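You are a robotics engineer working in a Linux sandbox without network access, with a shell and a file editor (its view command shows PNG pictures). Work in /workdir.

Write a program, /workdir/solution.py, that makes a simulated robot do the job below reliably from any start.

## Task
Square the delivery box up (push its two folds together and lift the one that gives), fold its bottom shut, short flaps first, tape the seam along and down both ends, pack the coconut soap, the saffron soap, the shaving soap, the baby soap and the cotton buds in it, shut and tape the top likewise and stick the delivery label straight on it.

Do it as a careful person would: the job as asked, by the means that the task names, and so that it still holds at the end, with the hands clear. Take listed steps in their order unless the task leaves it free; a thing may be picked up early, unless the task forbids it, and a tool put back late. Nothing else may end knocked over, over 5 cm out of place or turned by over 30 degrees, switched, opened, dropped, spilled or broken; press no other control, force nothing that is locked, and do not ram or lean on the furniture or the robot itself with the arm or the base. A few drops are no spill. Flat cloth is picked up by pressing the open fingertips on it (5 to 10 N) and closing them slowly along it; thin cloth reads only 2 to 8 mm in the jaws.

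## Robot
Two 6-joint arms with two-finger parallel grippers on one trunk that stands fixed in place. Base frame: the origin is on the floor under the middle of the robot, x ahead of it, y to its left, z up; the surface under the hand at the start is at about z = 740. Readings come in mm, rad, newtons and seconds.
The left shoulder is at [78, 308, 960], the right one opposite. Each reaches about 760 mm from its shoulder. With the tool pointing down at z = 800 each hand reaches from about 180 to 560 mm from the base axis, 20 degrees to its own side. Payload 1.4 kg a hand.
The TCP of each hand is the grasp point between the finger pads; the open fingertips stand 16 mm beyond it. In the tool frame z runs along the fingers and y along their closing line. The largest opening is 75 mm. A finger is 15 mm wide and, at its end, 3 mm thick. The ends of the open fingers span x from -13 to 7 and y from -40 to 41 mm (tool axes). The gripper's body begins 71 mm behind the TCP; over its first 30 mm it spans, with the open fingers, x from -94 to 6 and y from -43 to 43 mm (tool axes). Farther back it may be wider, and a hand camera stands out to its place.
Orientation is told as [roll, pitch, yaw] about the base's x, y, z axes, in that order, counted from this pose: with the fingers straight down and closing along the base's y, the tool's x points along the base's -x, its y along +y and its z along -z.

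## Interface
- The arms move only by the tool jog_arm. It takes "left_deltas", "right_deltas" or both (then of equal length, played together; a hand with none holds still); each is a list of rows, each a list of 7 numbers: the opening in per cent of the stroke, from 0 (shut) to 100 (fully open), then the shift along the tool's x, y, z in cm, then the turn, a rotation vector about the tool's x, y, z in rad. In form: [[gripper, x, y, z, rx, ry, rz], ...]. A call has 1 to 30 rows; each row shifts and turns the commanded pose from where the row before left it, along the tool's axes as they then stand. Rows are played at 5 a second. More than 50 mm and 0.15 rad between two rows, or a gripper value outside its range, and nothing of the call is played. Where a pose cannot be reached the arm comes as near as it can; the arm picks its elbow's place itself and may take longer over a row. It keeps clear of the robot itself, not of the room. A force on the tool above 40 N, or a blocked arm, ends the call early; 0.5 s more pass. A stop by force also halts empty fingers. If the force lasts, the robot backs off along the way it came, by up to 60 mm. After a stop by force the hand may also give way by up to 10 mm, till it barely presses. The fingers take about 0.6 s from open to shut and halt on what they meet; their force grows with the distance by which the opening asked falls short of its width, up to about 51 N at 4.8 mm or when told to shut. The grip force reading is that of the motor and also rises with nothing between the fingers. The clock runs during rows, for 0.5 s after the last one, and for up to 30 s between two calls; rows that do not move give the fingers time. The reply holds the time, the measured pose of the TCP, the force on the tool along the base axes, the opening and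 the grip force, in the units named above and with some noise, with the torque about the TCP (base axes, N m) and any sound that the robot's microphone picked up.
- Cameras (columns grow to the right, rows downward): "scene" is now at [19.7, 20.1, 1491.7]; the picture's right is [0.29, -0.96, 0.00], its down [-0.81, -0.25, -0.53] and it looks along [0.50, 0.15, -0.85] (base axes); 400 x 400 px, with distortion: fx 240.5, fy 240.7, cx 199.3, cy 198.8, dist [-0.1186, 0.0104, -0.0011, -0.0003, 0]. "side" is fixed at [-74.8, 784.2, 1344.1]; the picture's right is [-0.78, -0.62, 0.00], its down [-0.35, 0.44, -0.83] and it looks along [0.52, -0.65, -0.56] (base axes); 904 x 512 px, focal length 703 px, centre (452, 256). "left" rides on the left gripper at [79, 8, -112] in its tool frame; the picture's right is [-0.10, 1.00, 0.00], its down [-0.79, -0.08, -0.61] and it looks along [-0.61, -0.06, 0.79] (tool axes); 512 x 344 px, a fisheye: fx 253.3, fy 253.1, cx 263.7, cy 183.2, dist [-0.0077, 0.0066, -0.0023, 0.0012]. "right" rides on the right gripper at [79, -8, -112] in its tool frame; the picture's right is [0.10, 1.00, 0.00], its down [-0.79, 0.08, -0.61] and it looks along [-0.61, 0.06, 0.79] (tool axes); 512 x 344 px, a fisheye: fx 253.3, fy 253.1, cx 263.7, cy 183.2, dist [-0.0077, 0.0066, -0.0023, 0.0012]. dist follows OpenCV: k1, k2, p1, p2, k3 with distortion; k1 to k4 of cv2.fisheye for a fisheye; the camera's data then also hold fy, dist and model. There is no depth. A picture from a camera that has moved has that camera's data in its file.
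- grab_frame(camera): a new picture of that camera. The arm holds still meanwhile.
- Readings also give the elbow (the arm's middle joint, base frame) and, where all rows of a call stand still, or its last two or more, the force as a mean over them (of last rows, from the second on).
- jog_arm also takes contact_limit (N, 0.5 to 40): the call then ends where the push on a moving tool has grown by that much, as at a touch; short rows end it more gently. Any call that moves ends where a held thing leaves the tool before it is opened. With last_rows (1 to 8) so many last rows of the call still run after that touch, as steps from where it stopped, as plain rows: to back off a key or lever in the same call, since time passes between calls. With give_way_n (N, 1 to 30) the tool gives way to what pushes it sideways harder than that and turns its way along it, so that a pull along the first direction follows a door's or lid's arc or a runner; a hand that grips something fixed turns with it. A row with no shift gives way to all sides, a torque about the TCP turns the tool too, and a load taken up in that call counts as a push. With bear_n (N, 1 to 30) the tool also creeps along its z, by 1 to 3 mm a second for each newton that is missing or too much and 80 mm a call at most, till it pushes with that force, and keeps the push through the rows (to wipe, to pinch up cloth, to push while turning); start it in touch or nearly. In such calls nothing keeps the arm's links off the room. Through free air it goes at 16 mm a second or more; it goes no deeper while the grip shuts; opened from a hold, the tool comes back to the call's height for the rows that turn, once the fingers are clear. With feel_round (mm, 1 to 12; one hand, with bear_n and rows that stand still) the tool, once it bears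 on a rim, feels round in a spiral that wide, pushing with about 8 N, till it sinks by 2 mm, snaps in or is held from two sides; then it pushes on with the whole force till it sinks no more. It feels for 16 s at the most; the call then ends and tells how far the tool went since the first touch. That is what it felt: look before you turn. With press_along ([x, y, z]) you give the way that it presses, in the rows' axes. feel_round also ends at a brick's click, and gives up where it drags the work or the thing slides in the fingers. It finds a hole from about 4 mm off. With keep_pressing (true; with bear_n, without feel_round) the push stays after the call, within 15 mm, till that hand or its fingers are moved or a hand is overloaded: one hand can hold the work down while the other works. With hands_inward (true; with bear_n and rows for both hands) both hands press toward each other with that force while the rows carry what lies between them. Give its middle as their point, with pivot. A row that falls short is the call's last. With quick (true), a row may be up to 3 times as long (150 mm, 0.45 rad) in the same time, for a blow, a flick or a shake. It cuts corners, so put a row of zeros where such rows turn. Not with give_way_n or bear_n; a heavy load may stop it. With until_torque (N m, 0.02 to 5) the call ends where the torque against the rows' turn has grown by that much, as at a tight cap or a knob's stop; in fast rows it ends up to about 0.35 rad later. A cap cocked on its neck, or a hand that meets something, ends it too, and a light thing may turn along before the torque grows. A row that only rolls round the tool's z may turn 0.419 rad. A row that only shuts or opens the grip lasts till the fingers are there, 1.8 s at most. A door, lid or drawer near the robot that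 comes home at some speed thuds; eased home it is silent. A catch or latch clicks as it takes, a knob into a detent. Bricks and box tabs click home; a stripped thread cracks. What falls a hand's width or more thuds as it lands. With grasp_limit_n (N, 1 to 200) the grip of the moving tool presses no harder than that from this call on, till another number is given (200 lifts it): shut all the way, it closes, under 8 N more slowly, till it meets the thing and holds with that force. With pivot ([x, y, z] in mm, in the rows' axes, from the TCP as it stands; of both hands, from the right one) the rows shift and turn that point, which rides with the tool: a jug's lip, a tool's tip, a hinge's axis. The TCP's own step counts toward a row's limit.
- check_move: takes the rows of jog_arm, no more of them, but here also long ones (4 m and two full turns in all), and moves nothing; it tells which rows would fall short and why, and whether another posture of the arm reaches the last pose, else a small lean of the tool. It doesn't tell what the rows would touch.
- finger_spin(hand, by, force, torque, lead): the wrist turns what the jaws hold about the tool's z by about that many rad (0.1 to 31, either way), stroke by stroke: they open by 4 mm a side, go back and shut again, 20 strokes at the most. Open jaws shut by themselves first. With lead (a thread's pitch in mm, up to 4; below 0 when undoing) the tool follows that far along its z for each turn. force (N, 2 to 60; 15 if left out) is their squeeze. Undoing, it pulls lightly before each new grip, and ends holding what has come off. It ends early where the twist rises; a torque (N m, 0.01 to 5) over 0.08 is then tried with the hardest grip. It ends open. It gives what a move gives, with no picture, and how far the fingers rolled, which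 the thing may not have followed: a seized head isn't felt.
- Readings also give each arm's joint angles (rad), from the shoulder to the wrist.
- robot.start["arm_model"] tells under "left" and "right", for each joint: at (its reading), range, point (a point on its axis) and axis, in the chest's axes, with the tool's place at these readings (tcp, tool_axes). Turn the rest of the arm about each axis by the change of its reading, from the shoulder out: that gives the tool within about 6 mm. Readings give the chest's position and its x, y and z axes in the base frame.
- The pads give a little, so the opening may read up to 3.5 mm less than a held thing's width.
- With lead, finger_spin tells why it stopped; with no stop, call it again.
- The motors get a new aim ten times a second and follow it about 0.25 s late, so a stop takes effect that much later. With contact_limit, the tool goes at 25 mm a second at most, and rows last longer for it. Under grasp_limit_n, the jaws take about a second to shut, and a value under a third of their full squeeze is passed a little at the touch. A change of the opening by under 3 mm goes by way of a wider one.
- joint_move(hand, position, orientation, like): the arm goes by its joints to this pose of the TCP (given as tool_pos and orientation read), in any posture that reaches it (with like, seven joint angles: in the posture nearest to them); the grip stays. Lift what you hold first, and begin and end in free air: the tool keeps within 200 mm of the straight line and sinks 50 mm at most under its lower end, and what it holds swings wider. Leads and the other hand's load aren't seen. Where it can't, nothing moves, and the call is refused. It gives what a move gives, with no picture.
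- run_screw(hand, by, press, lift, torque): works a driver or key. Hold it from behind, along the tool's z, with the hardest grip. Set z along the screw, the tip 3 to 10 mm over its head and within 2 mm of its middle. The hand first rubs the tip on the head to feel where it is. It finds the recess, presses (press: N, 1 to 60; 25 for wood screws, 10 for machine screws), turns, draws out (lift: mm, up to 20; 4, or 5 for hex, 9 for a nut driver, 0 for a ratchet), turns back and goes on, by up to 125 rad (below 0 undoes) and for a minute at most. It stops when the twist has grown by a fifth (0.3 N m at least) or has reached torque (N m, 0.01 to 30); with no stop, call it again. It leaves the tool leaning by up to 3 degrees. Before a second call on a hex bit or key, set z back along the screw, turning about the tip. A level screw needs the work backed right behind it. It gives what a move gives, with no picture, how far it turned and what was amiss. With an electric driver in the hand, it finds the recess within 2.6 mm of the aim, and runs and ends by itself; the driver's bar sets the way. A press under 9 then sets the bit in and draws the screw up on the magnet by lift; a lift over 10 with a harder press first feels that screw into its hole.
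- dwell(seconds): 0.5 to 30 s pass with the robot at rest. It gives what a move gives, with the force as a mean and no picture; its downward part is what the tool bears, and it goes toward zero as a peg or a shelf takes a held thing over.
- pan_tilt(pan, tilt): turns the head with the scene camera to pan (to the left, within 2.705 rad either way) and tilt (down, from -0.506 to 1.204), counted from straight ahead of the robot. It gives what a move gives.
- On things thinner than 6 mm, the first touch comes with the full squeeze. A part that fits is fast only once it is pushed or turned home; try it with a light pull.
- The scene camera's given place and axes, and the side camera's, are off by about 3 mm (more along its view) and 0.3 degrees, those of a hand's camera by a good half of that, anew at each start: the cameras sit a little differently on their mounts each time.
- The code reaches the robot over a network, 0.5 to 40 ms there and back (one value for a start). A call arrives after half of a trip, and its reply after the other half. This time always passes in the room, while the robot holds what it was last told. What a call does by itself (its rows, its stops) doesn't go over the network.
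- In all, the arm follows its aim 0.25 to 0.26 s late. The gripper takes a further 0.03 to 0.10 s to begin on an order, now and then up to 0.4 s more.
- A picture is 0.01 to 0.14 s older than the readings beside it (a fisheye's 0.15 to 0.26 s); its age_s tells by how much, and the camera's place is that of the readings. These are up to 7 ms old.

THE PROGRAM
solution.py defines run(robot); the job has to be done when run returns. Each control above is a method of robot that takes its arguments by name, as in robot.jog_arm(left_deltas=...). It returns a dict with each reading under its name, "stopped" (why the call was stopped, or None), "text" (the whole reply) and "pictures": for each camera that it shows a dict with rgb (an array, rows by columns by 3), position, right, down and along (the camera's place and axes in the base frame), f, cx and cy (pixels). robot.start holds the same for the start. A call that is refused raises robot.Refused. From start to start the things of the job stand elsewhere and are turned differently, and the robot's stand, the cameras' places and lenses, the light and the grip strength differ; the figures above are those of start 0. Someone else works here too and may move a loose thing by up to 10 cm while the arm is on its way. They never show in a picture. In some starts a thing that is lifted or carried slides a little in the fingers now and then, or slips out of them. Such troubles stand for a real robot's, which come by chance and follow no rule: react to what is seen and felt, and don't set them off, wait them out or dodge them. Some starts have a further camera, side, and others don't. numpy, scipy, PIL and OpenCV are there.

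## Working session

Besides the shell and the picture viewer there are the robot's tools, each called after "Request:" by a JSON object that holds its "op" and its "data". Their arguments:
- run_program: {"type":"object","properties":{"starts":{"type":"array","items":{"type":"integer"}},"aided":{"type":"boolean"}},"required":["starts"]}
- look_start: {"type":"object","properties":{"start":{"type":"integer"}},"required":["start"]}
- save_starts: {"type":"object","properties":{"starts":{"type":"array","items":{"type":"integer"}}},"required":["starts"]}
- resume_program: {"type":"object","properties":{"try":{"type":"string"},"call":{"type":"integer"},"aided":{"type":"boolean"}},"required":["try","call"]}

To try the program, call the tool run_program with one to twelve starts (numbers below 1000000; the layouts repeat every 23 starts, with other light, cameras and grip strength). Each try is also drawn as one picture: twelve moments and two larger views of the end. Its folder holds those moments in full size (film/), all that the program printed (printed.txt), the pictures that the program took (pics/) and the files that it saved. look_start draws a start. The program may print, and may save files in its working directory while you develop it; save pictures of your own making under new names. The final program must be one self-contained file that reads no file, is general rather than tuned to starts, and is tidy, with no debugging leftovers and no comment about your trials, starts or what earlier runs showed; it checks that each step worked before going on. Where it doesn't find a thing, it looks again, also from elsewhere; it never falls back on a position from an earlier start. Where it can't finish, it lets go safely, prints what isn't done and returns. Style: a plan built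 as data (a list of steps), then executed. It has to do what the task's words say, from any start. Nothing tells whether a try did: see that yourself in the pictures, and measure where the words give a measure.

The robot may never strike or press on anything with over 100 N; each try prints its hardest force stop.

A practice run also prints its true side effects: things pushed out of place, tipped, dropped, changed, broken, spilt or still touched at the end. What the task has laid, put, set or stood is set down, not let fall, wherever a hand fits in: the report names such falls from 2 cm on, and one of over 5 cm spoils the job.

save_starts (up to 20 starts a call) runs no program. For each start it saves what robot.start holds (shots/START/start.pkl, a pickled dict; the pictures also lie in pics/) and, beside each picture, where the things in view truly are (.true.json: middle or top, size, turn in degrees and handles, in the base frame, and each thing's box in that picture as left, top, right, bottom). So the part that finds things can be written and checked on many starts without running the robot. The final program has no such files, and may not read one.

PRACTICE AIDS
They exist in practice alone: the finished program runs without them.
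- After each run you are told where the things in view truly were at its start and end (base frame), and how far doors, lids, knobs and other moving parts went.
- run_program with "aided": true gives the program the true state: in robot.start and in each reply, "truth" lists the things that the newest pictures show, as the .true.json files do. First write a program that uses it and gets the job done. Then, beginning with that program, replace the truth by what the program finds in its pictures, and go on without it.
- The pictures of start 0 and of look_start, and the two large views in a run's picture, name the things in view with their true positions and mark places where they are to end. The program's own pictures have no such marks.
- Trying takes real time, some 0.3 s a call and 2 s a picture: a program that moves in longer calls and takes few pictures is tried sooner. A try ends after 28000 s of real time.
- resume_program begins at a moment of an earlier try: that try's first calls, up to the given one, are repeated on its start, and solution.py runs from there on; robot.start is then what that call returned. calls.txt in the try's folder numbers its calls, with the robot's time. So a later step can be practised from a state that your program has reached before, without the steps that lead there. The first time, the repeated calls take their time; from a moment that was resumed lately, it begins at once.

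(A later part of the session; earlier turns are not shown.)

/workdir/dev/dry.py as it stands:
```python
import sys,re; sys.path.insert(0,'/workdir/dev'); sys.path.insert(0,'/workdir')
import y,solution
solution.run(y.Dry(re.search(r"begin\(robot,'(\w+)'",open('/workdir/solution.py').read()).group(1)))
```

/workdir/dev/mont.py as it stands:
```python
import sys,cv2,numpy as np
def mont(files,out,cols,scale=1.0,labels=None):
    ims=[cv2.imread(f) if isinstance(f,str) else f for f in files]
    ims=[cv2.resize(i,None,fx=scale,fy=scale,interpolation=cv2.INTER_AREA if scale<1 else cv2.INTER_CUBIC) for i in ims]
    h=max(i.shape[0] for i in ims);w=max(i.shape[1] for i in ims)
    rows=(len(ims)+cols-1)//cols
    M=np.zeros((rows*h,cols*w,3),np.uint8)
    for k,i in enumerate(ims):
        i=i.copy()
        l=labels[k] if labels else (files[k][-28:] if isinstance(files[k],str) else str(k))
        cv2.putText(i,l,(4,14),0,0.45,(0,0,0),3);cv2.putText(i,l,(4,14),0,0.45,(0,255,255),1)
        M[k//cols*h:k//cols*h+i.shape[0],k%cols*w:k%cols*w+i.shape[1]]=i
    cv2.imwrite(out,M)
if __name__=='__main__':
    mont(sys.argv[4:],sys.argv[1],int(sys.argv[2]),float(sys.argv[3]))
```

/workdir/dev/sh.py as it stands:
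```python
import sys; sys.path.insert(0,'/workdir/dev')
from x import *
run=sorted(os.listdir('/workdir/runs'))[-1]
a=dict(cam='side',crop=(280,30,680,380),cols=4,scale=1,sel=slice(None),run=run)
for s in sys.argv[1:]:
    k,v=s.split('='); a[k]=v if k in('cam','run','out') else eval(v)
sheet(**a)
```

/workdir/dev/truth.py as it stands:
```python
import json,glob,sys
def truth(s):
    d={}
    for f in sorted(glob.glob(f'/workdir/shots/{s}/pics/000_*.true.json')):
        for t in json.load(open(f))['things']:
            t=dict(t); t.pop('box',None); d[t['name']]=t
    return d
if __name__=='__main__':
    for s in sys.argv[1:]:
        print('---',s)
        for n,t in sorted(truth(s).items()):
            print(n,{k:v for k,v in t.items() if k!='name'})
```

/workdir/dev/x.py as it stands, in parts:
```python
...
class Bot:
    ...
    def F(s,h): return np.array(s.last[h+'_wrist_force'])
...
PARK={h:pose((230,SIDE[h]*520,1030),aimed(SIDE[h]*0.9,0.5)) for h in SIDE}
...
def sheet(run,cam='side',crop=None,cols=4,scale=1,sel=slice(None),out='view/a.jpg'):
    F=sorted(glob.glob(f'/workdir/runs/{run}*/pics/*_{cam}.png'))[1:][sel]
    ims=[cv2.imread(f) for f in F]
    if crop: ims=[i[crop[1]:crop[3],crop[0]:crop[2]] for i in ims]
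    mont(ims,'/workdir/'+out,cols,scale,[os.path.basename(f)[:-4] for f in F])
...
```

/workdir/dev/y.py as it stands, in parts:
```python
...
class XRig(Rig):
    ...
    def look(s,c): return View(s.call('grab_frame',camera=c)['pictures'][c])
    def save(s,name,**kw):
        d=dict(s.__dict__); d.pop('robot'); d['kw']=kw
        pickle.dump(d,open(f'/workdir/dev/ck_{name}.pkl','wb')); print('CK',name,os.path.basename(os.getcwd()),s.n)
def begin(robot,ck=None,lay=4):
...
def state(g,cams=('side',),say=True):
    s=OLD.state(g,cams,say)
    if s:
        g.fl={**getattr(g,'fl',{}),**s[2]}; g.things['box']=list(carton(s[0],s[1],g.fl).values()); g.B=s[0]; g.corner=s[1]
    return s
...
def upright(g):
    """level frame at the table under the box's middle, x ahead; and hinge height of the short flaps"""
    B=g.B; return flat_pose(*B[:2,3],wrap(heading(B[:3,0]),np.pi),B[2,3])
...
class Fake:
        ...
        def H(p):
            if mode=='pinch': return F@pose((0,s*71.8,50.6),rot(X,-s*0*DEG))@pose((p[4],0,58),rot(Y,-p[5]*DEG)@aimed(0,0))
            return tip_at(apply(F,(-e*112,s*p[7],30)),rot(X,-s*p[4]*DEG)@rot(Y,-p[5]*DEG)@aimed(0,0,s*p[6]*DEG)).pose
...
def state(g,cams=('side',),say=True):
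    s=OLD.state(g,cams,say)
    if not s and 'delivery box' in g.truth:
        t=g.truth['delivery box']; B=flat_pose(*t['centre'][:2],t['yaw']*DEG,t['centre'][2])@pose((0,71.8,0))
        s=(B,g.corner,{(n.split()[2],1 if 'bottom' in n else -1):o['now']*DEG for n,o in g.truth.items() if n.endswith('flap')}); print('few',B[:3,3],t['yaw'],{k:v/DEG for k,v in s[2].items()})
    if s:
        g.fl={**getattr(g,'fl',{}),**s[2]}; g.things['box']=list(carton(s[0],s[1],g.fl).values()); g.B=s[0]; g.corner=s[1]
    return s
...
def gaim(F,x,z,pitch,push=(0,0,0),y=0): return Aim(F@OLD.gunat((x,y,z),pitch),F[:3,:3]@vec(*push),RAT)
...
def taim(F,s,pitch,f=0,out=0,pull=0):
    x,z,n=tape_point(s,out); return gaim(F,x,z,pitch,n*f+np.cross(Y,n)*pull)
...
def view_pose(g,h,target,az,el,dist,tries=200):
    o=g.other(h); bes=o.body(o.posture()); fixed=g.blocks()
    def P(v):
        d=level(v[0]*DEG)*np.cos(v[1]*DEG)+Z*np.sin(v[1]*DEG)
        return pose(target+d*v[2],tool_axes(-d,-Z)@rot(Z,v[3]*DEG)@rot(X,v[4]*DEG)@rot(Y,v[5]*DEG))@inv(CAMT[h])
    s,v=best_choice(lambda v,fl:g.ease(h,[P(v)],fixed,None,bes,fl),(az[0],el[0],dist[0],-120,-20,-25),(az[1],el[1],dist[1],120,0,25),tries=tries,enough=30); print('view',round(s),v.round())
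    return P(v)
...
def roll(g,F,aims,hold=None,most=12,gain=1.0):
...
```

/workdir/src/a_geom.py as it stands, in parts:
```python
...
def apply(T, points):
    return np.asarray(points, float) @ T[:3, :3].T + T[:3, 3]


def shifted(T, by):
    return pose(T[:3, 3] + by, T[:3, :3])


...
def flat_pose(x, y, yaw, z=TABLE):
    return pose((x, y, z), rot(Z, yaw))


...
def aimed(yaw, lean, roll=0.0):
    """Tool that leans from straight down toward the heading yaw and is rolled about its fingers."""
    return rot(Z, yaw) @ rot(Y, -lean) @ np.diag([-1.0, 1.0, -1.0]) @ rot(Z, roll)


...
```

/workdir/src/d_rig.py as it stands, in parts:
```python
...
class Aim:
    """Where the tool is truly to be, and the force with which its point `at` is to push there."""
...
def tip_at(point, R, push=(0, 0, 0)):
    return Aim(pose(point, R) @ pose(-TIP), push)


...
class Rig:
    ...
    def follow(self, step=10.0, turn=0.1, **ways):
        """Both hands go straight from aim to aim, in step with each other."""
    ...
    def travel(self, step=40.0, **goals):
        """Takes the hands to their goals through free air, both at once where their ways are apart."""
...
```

Request:
{"op": "resume_program", "data": {"try": "036_start4", "call": 143, "aided": true}}

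```text
start 4: the program crashed; ended at 277 s after 17 calls; force stops 0; side effects: order carton back bottom is still touched; order gun is still touched; picture: runs/037_start4/film.png
truly, at the start (base frame, mm): delivery box middle [410.0, 200.0, 742.0], turned -90.0 degrees; coconut soap middle [316.0, 441.0, 766.0], turned 145.0 degrees; delivery box inside top [365.0, 200.0, 813.0], turned -90.0 degrees; saffron soap middle [543.0, 493.0, 766.0], turned 148.0 degrees; shaving soap middle [514.0, 339.0, 760.0], turned 90.0 degrees; baby soap middle [582.0, 207.0, 764.0], turned 98.0 degrees; cotton buds middle [578.0, 395.0, 762.0], turned -89.0 degrees; delivery label middle [313.0, -135.0, 815.0], turned -90.0 degrees; delivery box back bottom flap middle [324.0, 60.0, 751.0], turned to 0.0 degrees (shut 90.0, open 0.0); label feeder middle [351.0, -135.0, 777.0], turned -90.0 degrees; delivery box back wall middle [410.0, 60.0, 751.0], turned to 178.0 degrees (shut 90.0, open 0.0); delivery box front bottom flap middle [324.0, 200.0, 742.0], turned to 0.0 degrees (shut 90.0, open 0.0); delivery box left bottom flap middle [328.0, 230.0, 748.0], turned to 0.0 degrees (shut 90.0, open 0.0); delivery box back top flap middle [496.0, 60.0, 751.0], turned to 0.0 degrees (shut 90.0, open 0.0); delivery box left wall middle [410.0, 230.0, 748.0], turned to 2.0 degrees (shut 90.0, open 0.0); display hook middle [352.0, 542.0, 751.0], turned -87.0 degrees
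truly, at the end (base frame, mm): delivery box middle [309.0, 125.0, 861.0], turned -24.0 degrees; coconut soap middle [316.0, 441.0, 766.0], turned 145.0 degrees; delivery box inside top [338.0, 191.0, 906.0], turned -24.0 degrees; saffron soap middle [543.0, 493.0, 766.0], turned 148.0 degrees; shaving soap middle [514.0, 339.0, 760.0], turned 90.0 degrees; baby soap middle [582.0, 207.0, 764.0], turned 98.0 degrees; cotton buds middle [578.0, 395.0, 762.0], turned -89.0 degrees; delivery label middle [313.0, -135.0, 815.0], turned -90.0 degrees; delivery box back bottom flap middle [358.0, 229.0, 933.0], turned to 53.7 degrees (shut 90.0, open 0.0); delivery box right bottom flap middle [401.0, 164.0, 910.0], turned to 87.9 degrees (shut 90.0, open 0.0); red tape gun middle [516.0, 116.0, 997.0], turned -152.0 degrees; delivery box front bottom flap middle [321.0, 152.0, 933.0], turned to 53.9 degrees (shut 90.0, open 0.0); delivery box back wall middle [370.0, 256.0, 861.0], turned to 91.3 degrees (shut 90.0, open 0.0); delivery box right wall middle [433.0, 150.0, 861.0], turned to 88.7 degrees (shut 90.0, open 0.0); delivery box left bottom flap middle [279.0, 216.0, 910.0], turned to 87.9 degrees (shut 90.0, open 0.0); delivery box left wall middle [246.0, 232.0, 861.0], turned to 88.7 degrees (shut 90.0, open 0.0)
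truly, parts that move: delivery box back bottom flap turns from 90 (shut) to 0 (open) degrees: 0 at the start, 0 to 90.3 on the way, 53.7 at the end; delivery box back wall turns from 90 (shut) to 0 (open) degrees: 178 at the start, 91.3 to 178 on the way, 91.3 at the end; delivery box front bottom flap turns from 90 (shut) to 0 (open) degrees: 0 at the start, 0 to 90.3 on the way, 53.9 at the end; delivery box left bottom flap turns from 90 (shut) to 0 (open) degrees: 0 at the start, 0 to 90 on the way, 87.9 at the end; delivery box back top flap turns from 90 (shut) to 0 (open) degrees: 0 at the start, 0 to 0 on the way, 0 at the end; delivery box left wall turns from 90 (shut) to 0 (open) degrees: 2 at the start, 2 to 88.7 on the way, 88.7 at the end; delivery box right bottom flap turns from 90 (shut) to 0 (open) degrees: 87.9 at the start, 87.9 to 90 on the way, 87.9 at the end; delivery box right wall turns from 90 (shut) to 0 (open) degrees: 88.7 at the start, 88.4 to 88.7 on the way, 88.7 at the end
    want [131.   0.   1.] is [130.  -2.   1.] [ 0.1 -0.1  0.6] L [-56.   4.  53.] [  0.  -0. -22.]
    want [131.   0.   1.] is [132.  -3.  -2.] [ 0.1 -0.2  0.5] L [-56.   3.  53.] [ -0.  -0. -21.]
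    want [116.   0.   1.] is [115.  -7.  -6.] [-1.7  0.4  0.2] L [-55.   5.  53.] [  1.  -0. -21.]
    want [116.   0.   1.] is [114.  -7.  -5.] [-4.7  1.1 -0.2] L [-53.   4.  55.] [  3.  -0. -20.]
    want [116.   0.   1.] is [71. -4. -6.] [-4.9 -0.3  0.1] L [-48.   3.  56.] [  3.  -0. -18.]
    want [116.   0.   1.] is [ 32. -17. -12.] [-4.  -1.   0.1] L [-41.  14.  59.] [  3.   0. -16.]
152 box [341. 189. 861.] x [ 0.92 -0.39  0.  ] z [0. 0. 1.] c 88.4 bb=82 fb=90 lb=90 rb=90
CK far0 037_start4 152
    want [116.   0.  11.] is [ 31. -21. -12.] [-3.6 -2.2  1.6] L [-39.  19.  60.] [  3.   0. -16.]
    want [116.   0.  21.] is [ 31. -23.   3.] [-3.8 -0.7  1.8] L [-39.  22.  60.] [  3.   1. -16.]
    want [116.   0.  31.] is [ 32. -17.  19.] [-3.6 -0.5  1.7] L [-39.  19.  58.] [  2.  -0. -14.]
    want [116.   0.  41.] is [ 31. -17.  30.] [-3.7 -0.4  1.5] L [-39.  20.  59.] [  2.  -0. -15.]
    want [116.   0.  41.] is [ 31. -17.  30.] [-3.7 -0.3  1.3] L [-39.  21.  58.] [  2.  -1. -15.]
159 box [340. 190. 861.] x [ 0.92 -0.4  -0.  ] z [-0. -0.  1.] c 88.4 bb=76 fb=90 lb=90 rb=90
CK far 037_start4 159
! 160 jog_arm stopped in row 3 (left hand): the arm was blocked (hand on something outside); the commanded pose is now the measured one
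Traceback (most recent call last):
  File "solution.py", line 8, in run
    roll(g,F,[taim(F,-135,88,f) for f in (5,1)]+[taim(F,-130,88,0,o) for o in (10,20,30,40,50,60)],H); state(g,cams)
    ~~~~^^^^^^^^^^^^^^^^^^^^^^^^^^^^^^^^^^^^^^^^^^^^^^^^^^^^^^^^^^^^^^^^^^^^^^^^^^^^^^^^^^^^^^^^^^^^^
  File "/workdir/dev/y.py", line 318, in roll
    g.follow(6,**w)
    ~~~~~~~~^^^^^^^
  File "/workdir/src/d_rig.py", line 168, in follow
    self.play({hand: track[1:] for hand, track in tracks.items()})
    ~~~~~~~~~^^^^^^^^^^^^^^^^^^^^^^^^^^^^^^^^^^^^^^^^^^^^^^^^^^^^^
  File "/workdir/src/d_rig.py", line 151, in play
    raise Stopped(reply["stopped"] or "a hand could not go all the way")
d_rig.Stopped: stopped in row 3 (left hand): the arm was blocked (hand on something outside); the commanded pose is now the measured one
```

View /workdir/runs/037_start4/film.png

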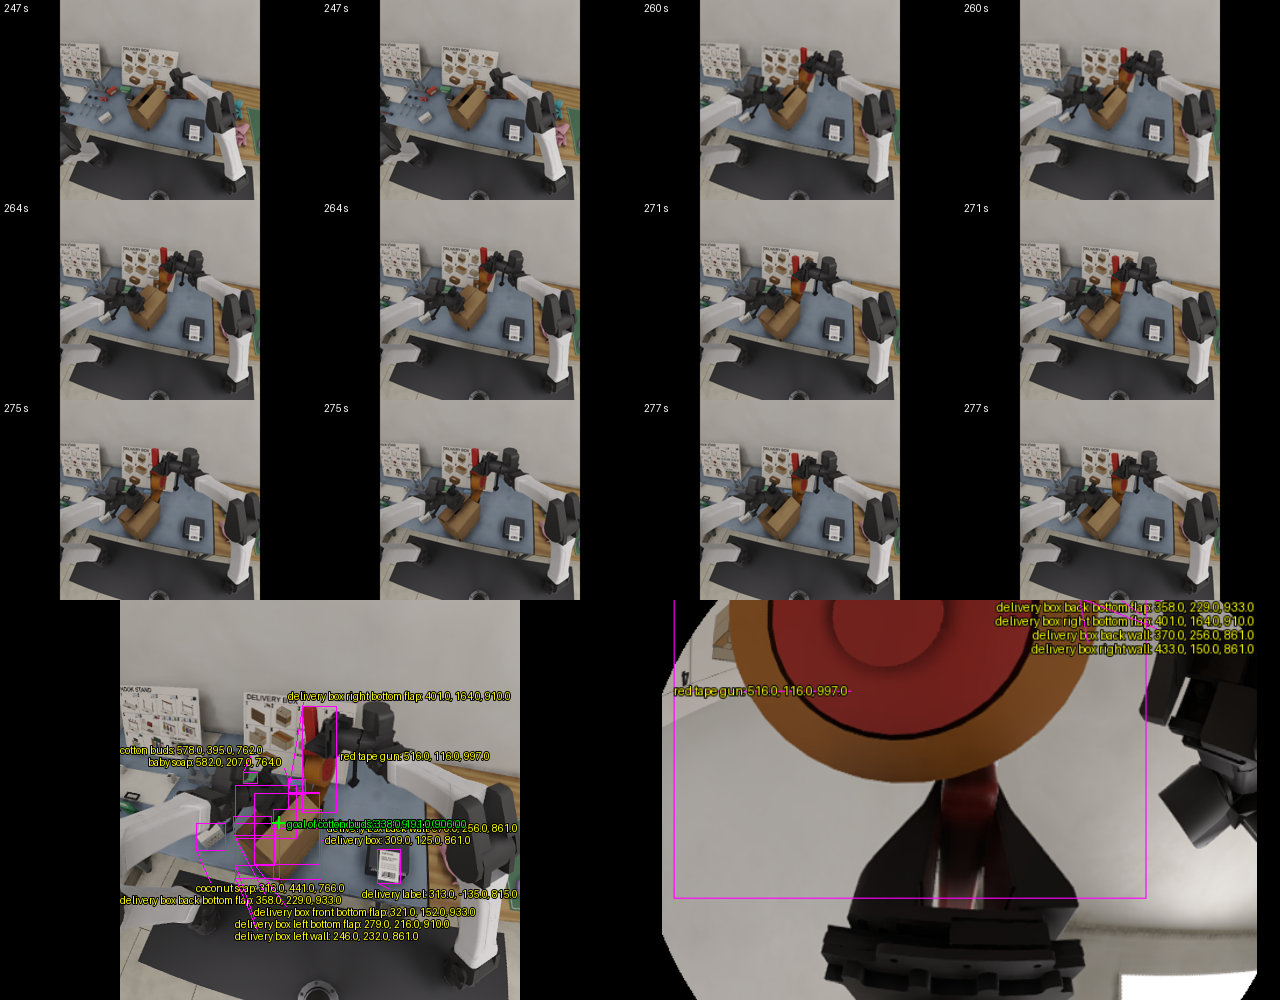

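```bash
cd /workdir; ls runs/037_start4 runs/037_start4/film; ls view; python3 dev/truth.py 4 | grep -i -E "gun|tape|label|leaflet|goal|inside"
```

```text
runs/037_start4:
calls.txt
film
film.png
pics
printed.txt
solution.py

runs/037_start4/film:
00_247s.png
01_247s.png
02_260s.png
03_260s.png
04_264s.png
05_264s.png
06_271s.png
07_271s.png
08_275s.png
09_275s.png
10_277s.png
11_277s.png
a.jpg
b.jpg
delivery box inside {'top': [365.0, 200.0, 813.0], 'size': [188.0, 128.0], 'yaw': -90.0}
delivery label {'centre': [313.0, -135.0, 815.0], 'size': [58.0, 90.0, 0.0], 'yaw': -90.0, 'tilt': 0, 'foot_top_z': [814.0, 816.0]}
label feeder {'centre': [351.0, -135.0, 777.0], 'size': [120.0, 118.0, 75.0], 'yaw': -90.0, 'tilt': 0, 'foot_top_z': [740.0, 815.0]}
```

```bash
cd /workdir
cat > solution.py <<'EOF'
import sys; sys.path.insert(0,'/workdir/dev')
from y import *
def run(robot):
    g=begin(robot,'gunfar'); cams=('side','scene'); F=upright(g)
    B=lambda o:tip_at(apply(F,(-103.6-5-o,0,20)),F[:3,:3]@aimed(0,45*DEG))
    g.arms['left'].opening=70; g.travel(left=B(20)); g.follow(5,left=B(0)); H=B(0)
    roll(g,F,[taim(F,-175,88,0,15)]*2+[taim(F,-175,88,f) for f in (2,5,8,10)],H); state(g,cams); g.save('far0',H=H)
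    roll(g,F,[taim(F,s,88,10) for s in (-165,-155,-145,-135,-135)],H); state(g,cams); g.save('far',H=H)
    roll(g,F,[taim(F,-135,88,f) for f in (5,1)]+[taim(F,-130,88,0,o) for o in (10,20,30,40,50,60)],H); state(g,cams)
EOF
python3 dev/dry.py | grep -v want
```

```text
(no output)
```

Request:
{"op": "resume_program", "data": {"try": "034_start4", "call": 129, "aided": true}}

```text
start 4: the program ran to its end; ended at 274 s after 27 calls; force stops 0; side effects: order gun is still touched; picture: runs/038_start4/film.png
truly, at the start (base frame, mm): delivery box middle [410.0, 200.0, 742.0], turned -90.0 degrees; coconut soap middle [316.0, 441.0, 766.0], turned 145.0 degrees; delivery box inside top [365.0, 200.0, 813.0], turned -90.0 degrees; saffron soap middle [543.0, 493.0, 766.0], turned 148.0 degrees; shaving soap middle [514.0, 339.0, 760.0], turned 90.0 degrees; baby soap middle [582.0, 207.0, 764.0], turned 98.0 degrees; cotton buds middle [578.0, 395.0, 762.0], turned -89.0 degrees; delivery label middle [313.0, -135.0, 815.0], turned -90.0 degrees; delivery box back bottom flap middle [324.0, 60.0, 751.0], turned to 0.0 degrees (shut 90.0, open 0.0); label feeder middle [351.0, -135.0, 777.0], turned -90.0 degrees; delivery box back wall middle [410.0, 60.0, 751.0], turned to 178.0 degrees (shut 90.0, open 0.0); delivery box front bottom flap middle [324.0, 200.0, 742.0], turned to 0.0 degrees (shut 90.0, open 0.0); delivery box left bottom flap middle [328.0, 230.0, 748.0], turned to 0.0 degrees (shut 90.0, open 0.0); delivery box back top flap middle [496.0, 60.0, 751.0], turned to 0.0 degrees (shut 90.0, open 0.0); delivery box left wall middle [410.0, 230.0, 748.0], turned to 2.0 degrees (shut 90.0, open 0.0); display hook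 middle [352.0, 542.0, 751.0], turned -87.0 degrees
truly, at the end (base frame, mm): delivery box middle [393.0, 99.0, 861.0], turned -20.0 degrees; coconut soap middle [316.0, 441.0, 766.0], turned 145.0 degrees; delivery box inside top [417.0, 166.0, 906.0], turned -20.0 degrees; saffron soap middle [543.0, 493.0, 766.0], turned 148.0 degrees; shaving soap middle [514.0, 339.0, 760.0], turned 90.0 degrees; baby soap middle [582.0, 207.0, 764.0], turned 98.0 degrees; cotton buds middle [578.0, 395.0, 762.0], turned -89.0 degrees; delivery label middle [313.0, -135.0, 815.0], turned -90.0 degrees; delivery box left wall middle [325.0, 200.0, 861.0], turned to 87.2 degrees (shut 90.0, open 0.0); delivery box left bottom flap middle [358.0, 186.0, 909.0], turned to 88.7 degrees (shut 90.0, open 0.0); red tape gun middle [617.0, 76.0, 1052.0], turned -85.0 degrees; delivery box left top flap middle [325.0, 200.0, 779.0], turned to 0.0 degrees (shut 90.0, open 0.0); delivery box front bottom flap middle [403.0, 125.0, 934.0], turned to 52.7 degrees (shut 90.0, open 0.0); delivery box back bottom flap middle [438.0, 205.0, 934.0], turned to 52.6 degrees (shut 90.0, open 0.0); delivery box back wall middle [448.0, 231.0, 861.0], turned to 92.8 degrees (shut 90.0, open 0.0); delivery box front top flap middle [393.0, 99.0, 775.0], turned to 1.0 degrees (shut 90.0, open 0.0)
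truly, parts that move: delivery box back bottom flap turns from 90 (shut) to 0 (open) degrees: 0 at the start, 0 to 53.1 on the way, 52.6 at the end; delivery box back wall turns from 90 (shut) to 0 (open) degrees: 178 at the start, 90.9 to 178 on the way, 92.8 at the end; delivery box front bottom flap turns from 90 (shut) to 0 (open) degrees: 0 at the start, 0 to 53.2 on the way, 52.7 at the end; delivery box left bottom flap turns from 90 (shut) to 0 (open) degrees: 0 at the start, 0 to 88.7 on the way, 88.7 at the end; delivery box back top flap turns from 90 (shut) to 0 (open) degrees: 0 at the start, -0.2 to 0 on the way, 0 at the end; delivery box left wall turns from 90 (shut) to 0 (open) degrees: 2 at the start, 2 to 89.1 on the way, 87.2 at the end; delivery box right bottom flap turns from 90 (shut) to 0 (open) degrees: 87.9 at the start, 87.6 to 88.7 on the way, 88.7 at the end; delivery box right wall turns from 90 (shut) to 0 (open) degrees: 88.7 at the start, 88.7 to 88.7 on the way, 88.7 at the end
    want [131.   0.   1.] is [130.  -0.  -0.] [ 0.2 -0.9  1. ] L [-111.    3.   18.] [0. 0. 0.]
    want [131.   0.   1.] is [132.  -3.  -3.] [ 0.1 -1.   1.2] L [-111.    5.   18.] [-0.  0.  0.]
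    want [116.   0.   1.] is [116.  -5.  -1.] [-1.6  0.1  0.3] L [-108.    4.   20.] [1. 0. 1.]
    want [116.   0.   1.] is [114.  -4.  -4.] [-4.6 -0.5  0.1] L [-108.    3.   20.] [ 4. -0.  1.]
    want [116.   0.   1.] is [112.  -6.  -3.] [-7.5  0.6 -0.6] L [-108.    3.   20.] [7. 0. 0.]
    want [116.   0.   1.] is [111.  -5.  -2.] [-9.5  1.7 -1.3] L [-105.    1.   24.] [10. -1. -1.]
139 box [419. 161. 864.] x [ 0.93 -0.37 -0.03] z [ 0.02 -0.01  1.  ] c 88.8 bb=53 fb=53 lb=88 rb=88 lt=0
CK far0 038_start4 139
    want [116.   0.  11.] is [110.  -6.  -1.] [-9.4  1.1 -0.5] L [-103.   -2.   25.] [ 9. -2. -0.]
    want [116.   0.  21.] is [109.  -7.   4.] [-9.4 -0.   1.3] L [-103.   -3.   24.] [ 8. -0.  1.]
    want [116.   0.  31.] is [110.  -6.  22.] [-9.3 -0.2  1.8] L [-103.   -0.   24.] [8. 0. 1.]
    want [116.   0.  41.] is [110.  -4.  39.] [-9.4  0.2  1.2] L [-103.    0.   24.] [8. 0. 1.]
    want [116.   0.  41.] is [107.  -2.  41.] [-9.2 -0.   0.7] L [-106.   -0.   20.] [ 7. -0.  3.]
146 box [422. 162. 872.] x [ 0.93 -0.34  0.09] z [-0.08  0.04  1.  ] c 87.2 bb=53 fb=53 lb=89 rb=89 lt=0
CK far 038_start4 146
    want [116.   0.  41.] is [108.  -3.  36.] [-4.4 -0.7  0.8] L [-106.    1.   22.] [3. 0. 1.]
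    want [116.   0.  41.] is [114.  -3.  36.] [-0.9 -1.5  1.3] L [-106.    5.   22.] [-0.  0.  0.]
    want [126.   0.  46.] is [114.  -2.  50.] [-0.3 -0.9  0.3] L [-106.    6.   22.] [-1.  1.  2.]
    want [136.   0.  46.] is [128.  -8.  39.] [ 0.  -0.   0.2] L [-107.    6.   21.] [-2.  0.  2.]
    want [146.   0.  46.] is [140.  -3.  43.] [ 0.1 -0.2  0.3] L [-109.    3.   19.] [-1. -0.  1.]
    want [156.   0.  46.] is [153.  -2.  46.] [ 0.  -0.1 -0.1] L [-110.    3.   18.] [-2. -0.  2.]
    want [166.   0.  46.] is [162.  -2.  42.] [ 0.  -0.3  0.3] L [-110.    3.   18.] [-2. -0.  2.]
    want [176.   0.  46.] is [173.  -4.  45.] [-0.   0.3 -0.1] L [-110.    3.   17.] [-2. -0.  3.]
156 box [421. 165. 861.] x [ 0.94 -0.34  0.  ] z [-0. -0.  1.] c 87.2 bb=53 fb=53 lb=89 ft=1 lt=0
```

```bash
cd /workdir; python3 dev/sh.py 'crop=(250,0,600,330)' cols=2 scale=1.5; python3 - <<'EOF'
import sys; sys.path.insert(0,'dev')
from x import *
import glob
print([f for f in glob.glob('runs/00[3-9]*/pics/*left.png')][:3], len(glob.glob('runs/*/pics/*left.png')))
for r in sorted(os.listdir('runs')): print(r,len(glob.glob(f'runs/{r}/pics/*left.png')),len(glob.glob(f'runs/{r}/pics/*right.png')),end='; ')
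EOF
```

```text
['runs/005_start4/pics/097_left.png', 'runs/005_start4/pics/063_left.png', 'runs/005_start4/pics/000_left.png'] 70
003_start0 1 3; 004_start4 25 25; 004_start8 25 25; 005_start4 9 11; 006_start4 1 1; 007_start4 0 0; 008_start4 0 0; 009_start4 0 0; 010_start4 0 0; 011_start4 5 1; 012_start4 0 0; 013_start4 0 0; 014_start4 0 0; 015_start4 0 0; 016_start4 0 0; 017_start4 0 0; 018_start4 0 0; 019_start4 0 0; 020_start4 0 0; 021_start4 0 0; 022_start4 0 0; 023_start4 0 0; 024_start4 0 0; 025_start4 0 0; 026_start4 0 0; 027_start4 0 0; 028_start4 0 0; 029_start4 0 0; 030_start4 0 0; 031_start4 0 0; 032_start4 0 0; 033_start4 0 0; 034_start4 0 0; 035_start4 4 0; 036_start4 0 0; 037_start4 0 0; 038_start4 0 0; 
```

View /workdir/view/a.jpg

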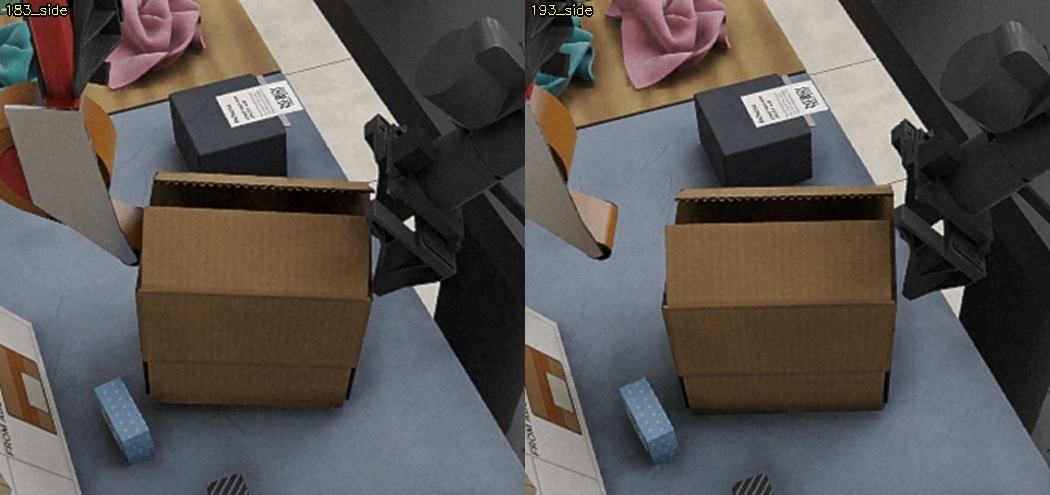

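```bash
cd /workdir; cat > solution.py <<'EOF'
import sys; sys.path.insert(0,'/workdir/dev')
from y import *
def run(robot):
    g=begin(robot,'far'); cams=('side','scene'); F=flat_pose(417,163,-23*DEG,861); H=g.kw['H']
    roll(g,F,[taim(F,-135,88,f) for f in (5,1)]+[taim(F,-130,88,0,o) for o in (20,40,60)],H); state(g,cams)
    g.follow(left=shifted(H.pose,vec(-20,0,20)),right=shifted(taim(F,-130,70,0,70).pose,Z*100))
    g.travel(left=view_pose(g,'left',apply(F,(104,0,10)),(25,60),(15,45),(170,260),600)); g.look('left')
    g.travel(left=PARK['left'])
    g.travel(right=gaim(F,0,200,45))
    p=apply(F,(10,0,220))
    for az,el in (((80,100),(-5,10)),((130,160),(-10,10)),((110,170),(30,60))):
        g.travel(left=view_pose(g,'left',p,az,el,(150,220),600)); g.look('left')
EOF
python3 dev/dry.py | grep -v want
```

```text
view 14 [ 60.  35. 231. -57. -20. -25.]
view 32 [ 100.   -2.  220. -106.  -12.   -7.]
view 35 [148.  -2. 220. 115.  -6.   8.]
view 31 [122.  37. 160.  26. -20.   5.]
```

Request:
{"op": "resume_program", "data": {"try": "038_start4", "call": 146, "aided": true}}

```text
start 4: the program ran to its end; ended at 305 s after 18 calls; force stops 0; side effects: order gun is still touched; picture: runs/039_start4/film.png
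truly, at the start (base frame, mm): delivery box middle [410.0, 200.0, 742.0], turned -90.0 degrees; coconut soap middle [316.0, 441.0, 766.0], turned 145.0 degrees; delivery box inside top [365.0, 200.0, 813.0], turned -90.0 degrees; saffron soap middle [543.0, 493.0, 766.0], turned 148.0 degrees; shaving soap middle [514.0, 339.0, 760.0], turned 90.0 degrees; baby soap middle [582.0, 207.0, 764.0], turned 98.0 degrees; cotton buds middle [578.0, 395.0, 762.0], turned -89.0 degrees; delivery label middle [313.0, -135.0, 815.0], turned -90.0 degrees; delivery box back bottom flap middle [324.0, 60.0, 751.0], turned to 0.0 degrees (shut 90.0, open 0.0); label feeder middle [351.0, -135.0, 777.0], turned -90.0 degrees; delivery box back wall middle [410.0, 60.0, 751.0], turned to 178.0 degrees (shut 90.0, open 0.0); delivery box front bottom flap middle [324.0, 200.0, 742.0], turned to 0.0 degrees (shut 90.0, open 0.0); delivery box left bottom flap middle [328.0, 230.0, 748.0], turned to 0.0 degrees (shut 90.0, open 0.0); delivery box back top flap middle [496.0, 60.0, 751.0], turned to 0.0 degrees (shut 90.0, open 0.0); delivery box left wall middle [410.0, 230.0, 748.0], turned to 2.0 degrees (shut 90.0, open 0.0); display hook middle [352.0, 542.0, 751.0], turned -87.0 degrees
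truly, at the end (base frame, mm): delivery box middle [389.0, 97.0, 861.0], turned -20.0 degrees; coconut soap middle [316.0, 441.0, 766.0], turned 145.0 degrees; delivery box inside top [414.0, 164.0, 906.0], turned -20.0 degrees; saffron soap middle [543.0, 493.0, 766.0], turned 148.0 degrees; shaving soap middle [514.0, 339.0, 760.0], turned 90.0 degrees; baby soap middle [582.0, 207.0, 764.0], turned 98.0 degrees; cotton buds middle [578.0, 395.0, 762.0], turned -89.0 degrees; delivery label middle [313.0, -135.0, 815.0], turned -90.0 degrees; red tape gun middle [358.0, 189.0, 1185.0], turned -26.0 degrees; delivery box back bottom flap middle [435.0, 202.0, 934.0], turned to 52.5 degrees (shut 90.0, open 0.0); delivery box front bottom flap middle [399.0, 123.0, 934.0], turned to 52.6 degrees (shut 90.0, open 0.0); delivery box right bottom flap middle [480.0, 141.0, 909.0], turned to 88.7 degrees (shut 90.0, open 0.0); delivery box left bottom flap middle [355.0, 184.0, 909.0], turned to 88.7 degrees (shut 90.0, open 0.0); delivery box back wall middle [445.0, 229.0, 861.0], turned to 92.8 degrees (shut 90.0, open 0.0); delivery box right wall middle [513.0, 128.0, 861.0], turned to 87.2 degrees (shut 90.0, open 0.0); delivery box left wall middle [322.0, 198.0, 861.0], turned to 87.2 degrees (shut 90.0, open 0.0)
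truly, parts that move: delivery box back bottom flap turns from 90 (shut) to 0 (open) degrees: 0 at the start, 0 to 53.1 on the way, 52.5 at the end; delivery box back wall turns from 90 (shut) to 0 (open) degrees: 178 at the start, 90.7 to 178 on the way, 92.8 at the end; delivery box front bottom flap turns from 90 (shut) to 0 (open) degrees: 0 at the start, 0 to 53.2 on the way, 52.6 at the end; delivery box left bottom flap turns from 90 (shut) to 0 (open) degrees: 0 at the start, 0 to 88.7 on the way, 88.7 at the end; delivery box back top flap turns from 90 (shut) to 0 (open) degrees: 0 at the start, -0.5 to 0 on the way, -0.5 at the end; delivery box left wall turns from 90 (shut) to 0 (open) degrees: 2 at the start, 2 to 89.3 on the way, 87.2 at the end; delivery box right bottom flap turns from 90 (shut) to 0 (open) degrees: 87.9 at the start, 87.4 to 88.7 on the way, 88.7 at the end; delivery box right wall turns from 90 (shut) to 0 (open) degrees: 88.7 at the start, 87.2 to 88.7 on the way, 87.2 at the end
    want [116.   0.  41.] is [109.  -6.  37.] [-4.5  0.1  1. ] L [-105.   -0.   22.] [2. 0. 2.]
    want [116.   0.  41.] is [112.  -3.  39.] [-0.7  0.   0.8] L [-108.    1.   20.] [ 0. -0.  1.]
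    want [136.   0.  46.] is [122.  -1.  47.] [ 0.1 -0.3  0.4] L [-108.    1.   20.] [-1. -0.  1.]
    want [156.   0.  46.] is [152.  -2.  46.] [-0.  -0.5  0.2] L [-110.    3.   18.] [-2. -0.  2.]
    want [176.   0.  46.] is [172.  -4.  43.] [ 0.  -0.2  0.1] L [-110.    2.   18.] [-2.  0.  2.]
153 box [417. 163. 861.] x [ 0.94 -0.35  0.  ] z [-0. -0.  1.] c 87.2 bb=52 fb=53 lb=89 bt=-0 lt=0
! 154 jog_arm ['heard: snap']
view 17 [ 60.  44. 235. -39.  -7. -25.]
view 30 [ 88.  -3. 220. -85.  -2.  -4.]
view 35 [132.  10. 220. 104. -20.  23.]
view 31 [119.  42. 220.  37. -20. -25.]
```

```bash
cd /workdir; python3 dev/mont.py view/a.jpg 2 1.5 runs/039*/pics/*left.png
```

```text
(no output)
```

View /workdir/view/a.jpg

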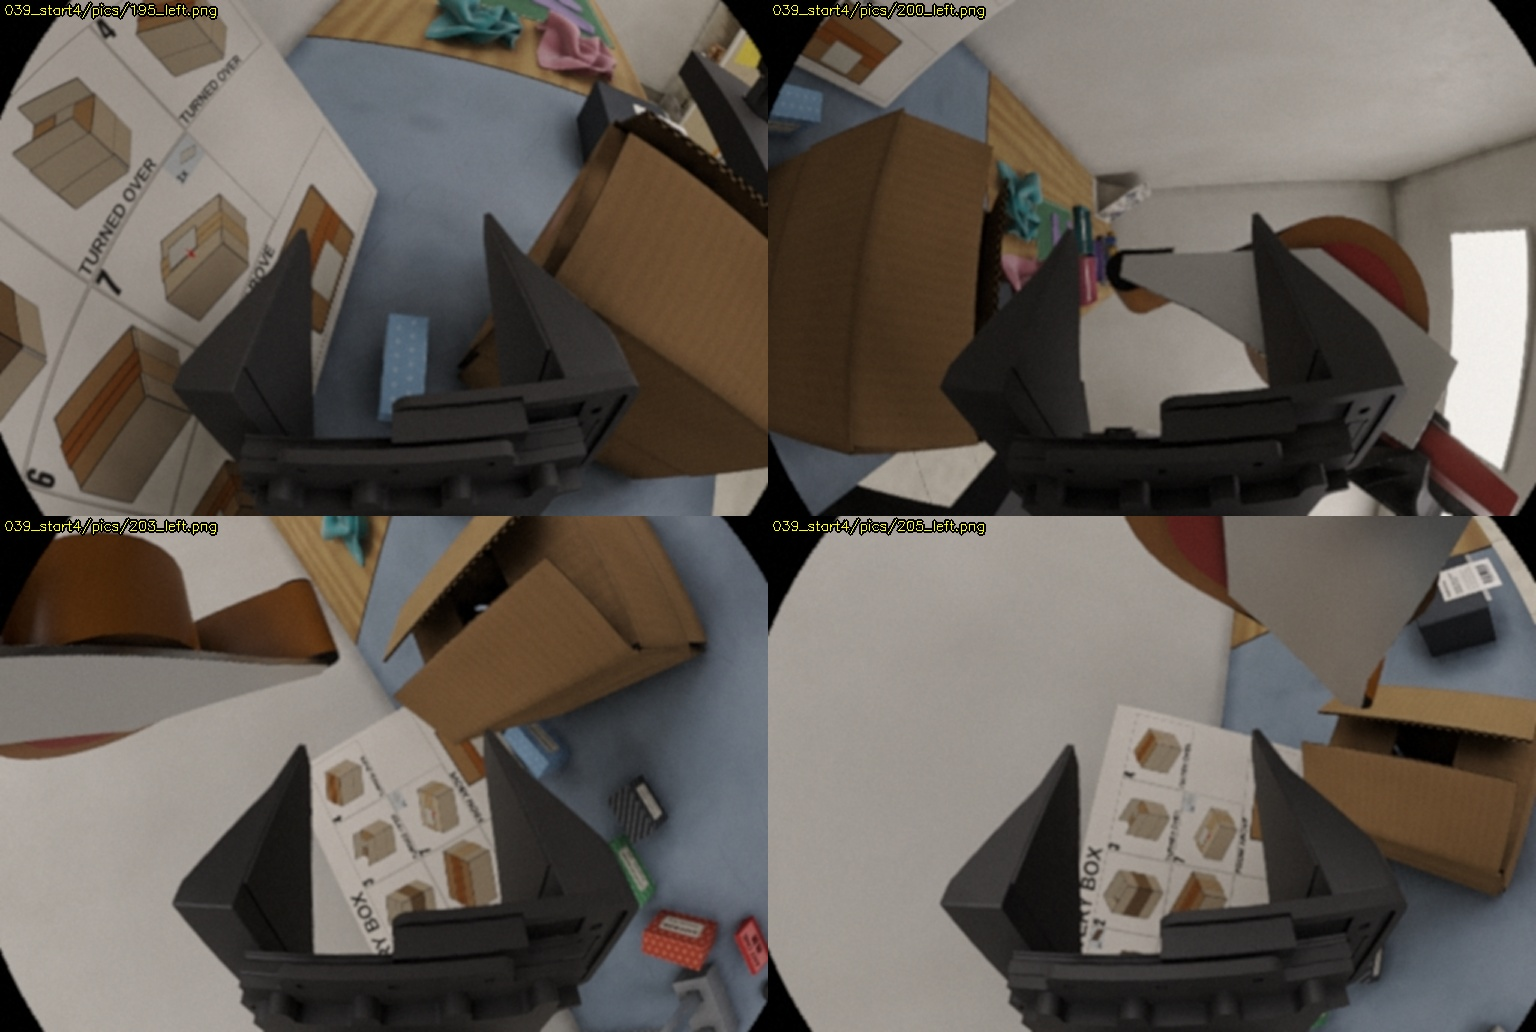

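```bash
cd /workdir; cat > solution.py <<'EOF'
import sys; sys.path.insert(0,'/workdir/dev')
from y import *
def run(robot):
    g=begin(robot,'hold'); cams=('side','scene'); F=upright(g)
    H=Aim(g.arms['left'].aim.pose,(0,0,-20)); g.follow(left=H)
    roll(g,F,[taim(F,-170,85,0,15)]*2+[taim(F,s,85,3) for s in (-170,-160,-150,-140,-130,-124,-119,-114,-109,-104)],H); state(g,cams); g.save('edge',H=H)
    roll(g,F,[taim(F,s,85,f) for s,f in ((-90,3),(-80,3),(-70,1),(-60,1),(-50,1),(-40,6),(-30,6),(-20,6))],H); state(g,cams); g.save('top',H=H)
    for o in (10,30,50,70,90,110,130):
        roll(g,F,[taim(F,-20,85,0,o)],H)
        if o in (30,70,130): state(g,cams)
EOF
python3 dev/dry.py | grep -v want
```

```text
(no output)
```

Request:
{"op": "resume_program", "data": {"try": "036_start4", "call": 143, "aided": true}}

```text
start 4: the program ran to its end; ended at 294 s after 38 calls; force stops 0; side effects: order carton back bottom is still touched; order carton front bottom is still touched; order gun is still touched; picture: runs/040_start4/film.png
truly, at the start (base frame, mm): delivery box middle [410.0, 200.0, 742.0], turned -90.0 degrees; coconut soap middle [316.0, 441.0, 766.0], turned 145.0 degrees; delivery box inside top [365.0, 200.0, 813.0], turned -90.0 degrees; saffron soap middle [543.0, 493.0, 766.0], turned 148.0 degrees; shaving soap middle [514.0, 339.0, 760.0], turned 90.0 degrees; baby soap middle [582.0, 207.0, 764.0], turned 98.0 degrees; cotton buds middle [578.0, 395.0, 762.0], turned -89.0 degrees; delivery label middle [313.0, -135.0, 815.0], turned -90.0 degrees; delivery box back bottom flap middle [324.0, 60.0, 751.0], turned to 0.0 degrees (shut 90.0, open 0.0); label feeder middle [351.0, -135.0, 777.0], turned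 -90.0 degrees; delivery box back wall middle [410.0, 60.0, 751.0], turned to 178.0 degrees (shut 90.0, open 0.0); delivery box front bottom flap middle [324.0, 200.0, 742.0], turned to 0.0 degrees (shut 90.0, open 0.0); delivery box left bottom flap middle [328.0, 230.0, 748.0], turned to 0.0 degrees (shut 90.0, open 0.0); delivery box back top flap middle [496.0, 60.0, 751.0], turned to 0.0 degrees (shut 90.0, open 0.0); delivery box left wall middle [410.0, 230.0, 748.0], turned to 2.0 degrees (shut 90.0, open 0.0); display hook middle [352.0, 542.0, 751.0], turned -87.0 degrees
truly, at the end (base frame, mm): delivery box middle [389.0, 98.0, 861.0], turned -22.0 degrees; coconut soap middle [316.0, 441.0, 766.0], turned 145.0 degrees; delivery box inside top [416.0, 165.0, 906.0], turned -22.0 degrees; saffron soap middle [543.0, 493.0, 766.0], turned 148.0 degrees; shaving soap middle [514.0, 339.0, 760.0], turned 90.0 degrees; baby soap middle [582.0, 207.0, 764.0], turned 98.0 degrees; cotton buds middle [578.0, 395.0, 762.0], turned -89.0 degrees; delivery label middle [313.0, -135.0, 815.0], turned -90.0 degrees; delivery box left bottom flap middle [356.0, 189.0, 908.0], turned to 90.1 degrees (shut 90.0, open 0.0); red tape gun middle [467.0, 137.0, 1202.0], turned -63.0 degrees; delivery box left wall middle [323.0, 203.0, 861.0], turned to 88.7 degrees (shut 90.0, open 0.0); delivery box back bottom flap middle [432.0, 197.0, 912.0], turned to 90.3 degrees (shut 90.0, open 0.0); delivery box front bottom flap middle [402.0, 131.0, 912.0], turned to 90.3 degrees (shut 90.0, open 0.0); delivery box back wall middle [446.0, 230.0, 861.0], turned to 91.3 degrees (shut 90.0, open 0.0); delivery box right bottom flap middle [479.0, 139.0, 908.0], turned to 90.2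 degrees (shut 90.0, open 0.0); delivery box left top flap middle [323.0, 203.0, 779.0], turned to 0.0 degrees (shut 90.0, open 0.0)
truly, parts that move: delivery box back bottom flap turns from 90 (shut) to 0 (open) degrees: 0 at the start, 0 to 90.4 on the way, 90.3 at the end; delivery box back wall turns from 90 (shut) to 0 (open) degrees: 178 at the start, 91.3 to 178 on the way, 91.3 at the end; delivery box front bottom flap turns from 90 (shut) to 0 (open) degrees: 0 at the start, 0 to 90.4 on the way, 90.3 at the end; delivery box left bottom flap turns from 90 (shut) to 0 (open) degrees: 0 at the start, 0 to 90.1 on the way, 90.1 at the end; delivery box back top flap turns from 90 (shut) to 0 (open) degrees: 0 at the start, 0 to 0 on the way, 0 at the end; delivery box left wall turns from 90 (shut) to 0 (open) degrees: 2 at the start, 2 to 88.7 on the way, 88.7 at the end; delivery box right bottom flap turns from 90 (shut) to 0 (open) degrees: 89.5 at the start, 89.5 to 90.2 on the way, 90.2 at the end; delivery box left top flap turns from 90 (shut) to 0 (open) degrees: 0 at the start, 0 to 0 on the way, 0 at the end
.  55.] [  3.   1. -20.]
    want [115.  -0.  57.] is [108.  -3.  56.] [-2.7 -1.1 -0.1] L [-52.   8.  55.] [  2.   0. -18.]
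    want [113.  -0.  61.] is [108.  -5.  55.] [-2.8 -1.3 -0.9] L [-52.   9.  55.] [  2.   0. -19.]
    want [109.   0.  64.] is [104.  -9.  58.] [-2.9  0.2 -2.5] L [-52.   9.  55.] [  2.   0. -19.]
    want [104.  -0.  65.] is [104.  -7.  59.] [-2.8  1.3 -3.3] L [-53.   8.  55.] [  2.  -1. -19.]
158 box [417. 163. 861.] x [ 0.92 -0.38 -0.  ] z [0. 0. 1.] c 88.7 bb=90 fb=90 lb=90 rb=90 lt=0
CK edge 040_start4 158
    want [90. -0. 65.] is [95. -0. 63.] [-3.   0.9 -2.7] L [-53.   4.  55.] [  1.  -1. -19.]
! 160 jog_arm ['heard: rip']
    want [80. -0. 65.] is [47.  2. 63.] [-0.6 -0.8 -2.8] L [-53.   2.  54.] [  1.  -1. -18.]
    want [70.  0. 65.] is [60. -1. 63.] [ 0.3 -1.  -1.2] L [-57.   5.  52.] [  0.   0. -19.]
    want [60. -0. 65.] is [63. -3. 63.] [ 0.3 -0.1 -1.3] L [-57.   5.  53.] [ -0.   0. -20.]
    want [50. -0. 65.] is [55. -1. 63.] [-0.1 -0.2 -0.7] L [-57.   5.  53.] [ -0.  -0. -20.]
! 164 jog_arm ['heard: rip']
    want [40. -0. 65.] is [52.  3. 63.] [-0.6 -2.4 -4.8] L [-56.   4.  54.] [  0.  -0. -20.]
! 165 jog_arm ['heard: rip']
    want [30. -0. 65.] is [33. -6. 64.] [-0.8 -0.2 -7.3] L [-57.   8.  53.] [  1.   1. -20.]
    want [20. -0. 65.] is [19. -1. 64.] [-0.7  0.2 -6.2] L [-57.   7.  53.] [  2.  -1. -20.]
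168 box [417. 164. 861.] x [ 0.93 -0.38 -0.  ] z [0. 0. 1.] c 88.7 bb=90 fb=90 lb=90 rb=90 lt=0
CK top 040_start4 168
    want [20. -0. 75.] is [17. -5. 63.] [-0.5 -1.2 -4.8] L [-57.   6.  53.] [  2.  -1. -21.]
    want [20. -0. 95.] is [  9. -20.  63.] [-0.3 -1.  -2.3] L [-57.   7.  53.] [  1.   0. -20.]
172 box [417. 164. 861.] x [ 0.92 -0.38 -0.  ] z [ 0. -0.  1.] c 88.7 bb=90 fb=90 lb=90 rb=90 lt=0
    want [ 20.  -0. 115.] is [  7. -24.  78.] [ 0.1 -0.3  0.7] L [-56.   7.  54.] [  1.   0. -20.]
    want [ 20.  -0. 135.] is [ 20.   0. 132.] [ 0.1 -1.2  1.4] L [-57.   7.  53.] [  0.  -1. -20.]
176 box [417. 164. 861.] x [ 0.92 -0.38 -0.  ] z [ 0. -0.  1.] c 88.7 bb=90 fb=90 lb=90 rb=90 lt=0
! 177 jog_arm ['heard: snap']
    want [ 20.  -0. 155.] is [ 22.  -3. 156.] [-0.  -0.9  0.8] L [-56.   6.  53.] [ -0.   0. -20.]
    want [ 20.  -0. 175.] is [ 18.  -3. 176.] [ 0.  -0.3  0.2] L [-57.   5.  53.] [  0.   0. -20.]
    want [ 20.  -0. 195.] is [ 18.  -5. 192.] [ 0.  -0.  -0.1] L [-56.   5.  53.] [ -0.  -0. -19.]
181 box [417. 164. 861.] x [ 0.92 -0.38 -0.  ] z [ 0. -0.  1.] c 88.7 bb=90 fb=90 lb=90 rb=90 lt=0
```

```bash
cd /workdir; sed -i 's/\[1:\]\[sel\]/[sel]/' dev/x.py; python3 dev/sh.py 'crop=(270,0,570,330)' cols=3 scale=1.5
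```

```text
(no output)
```

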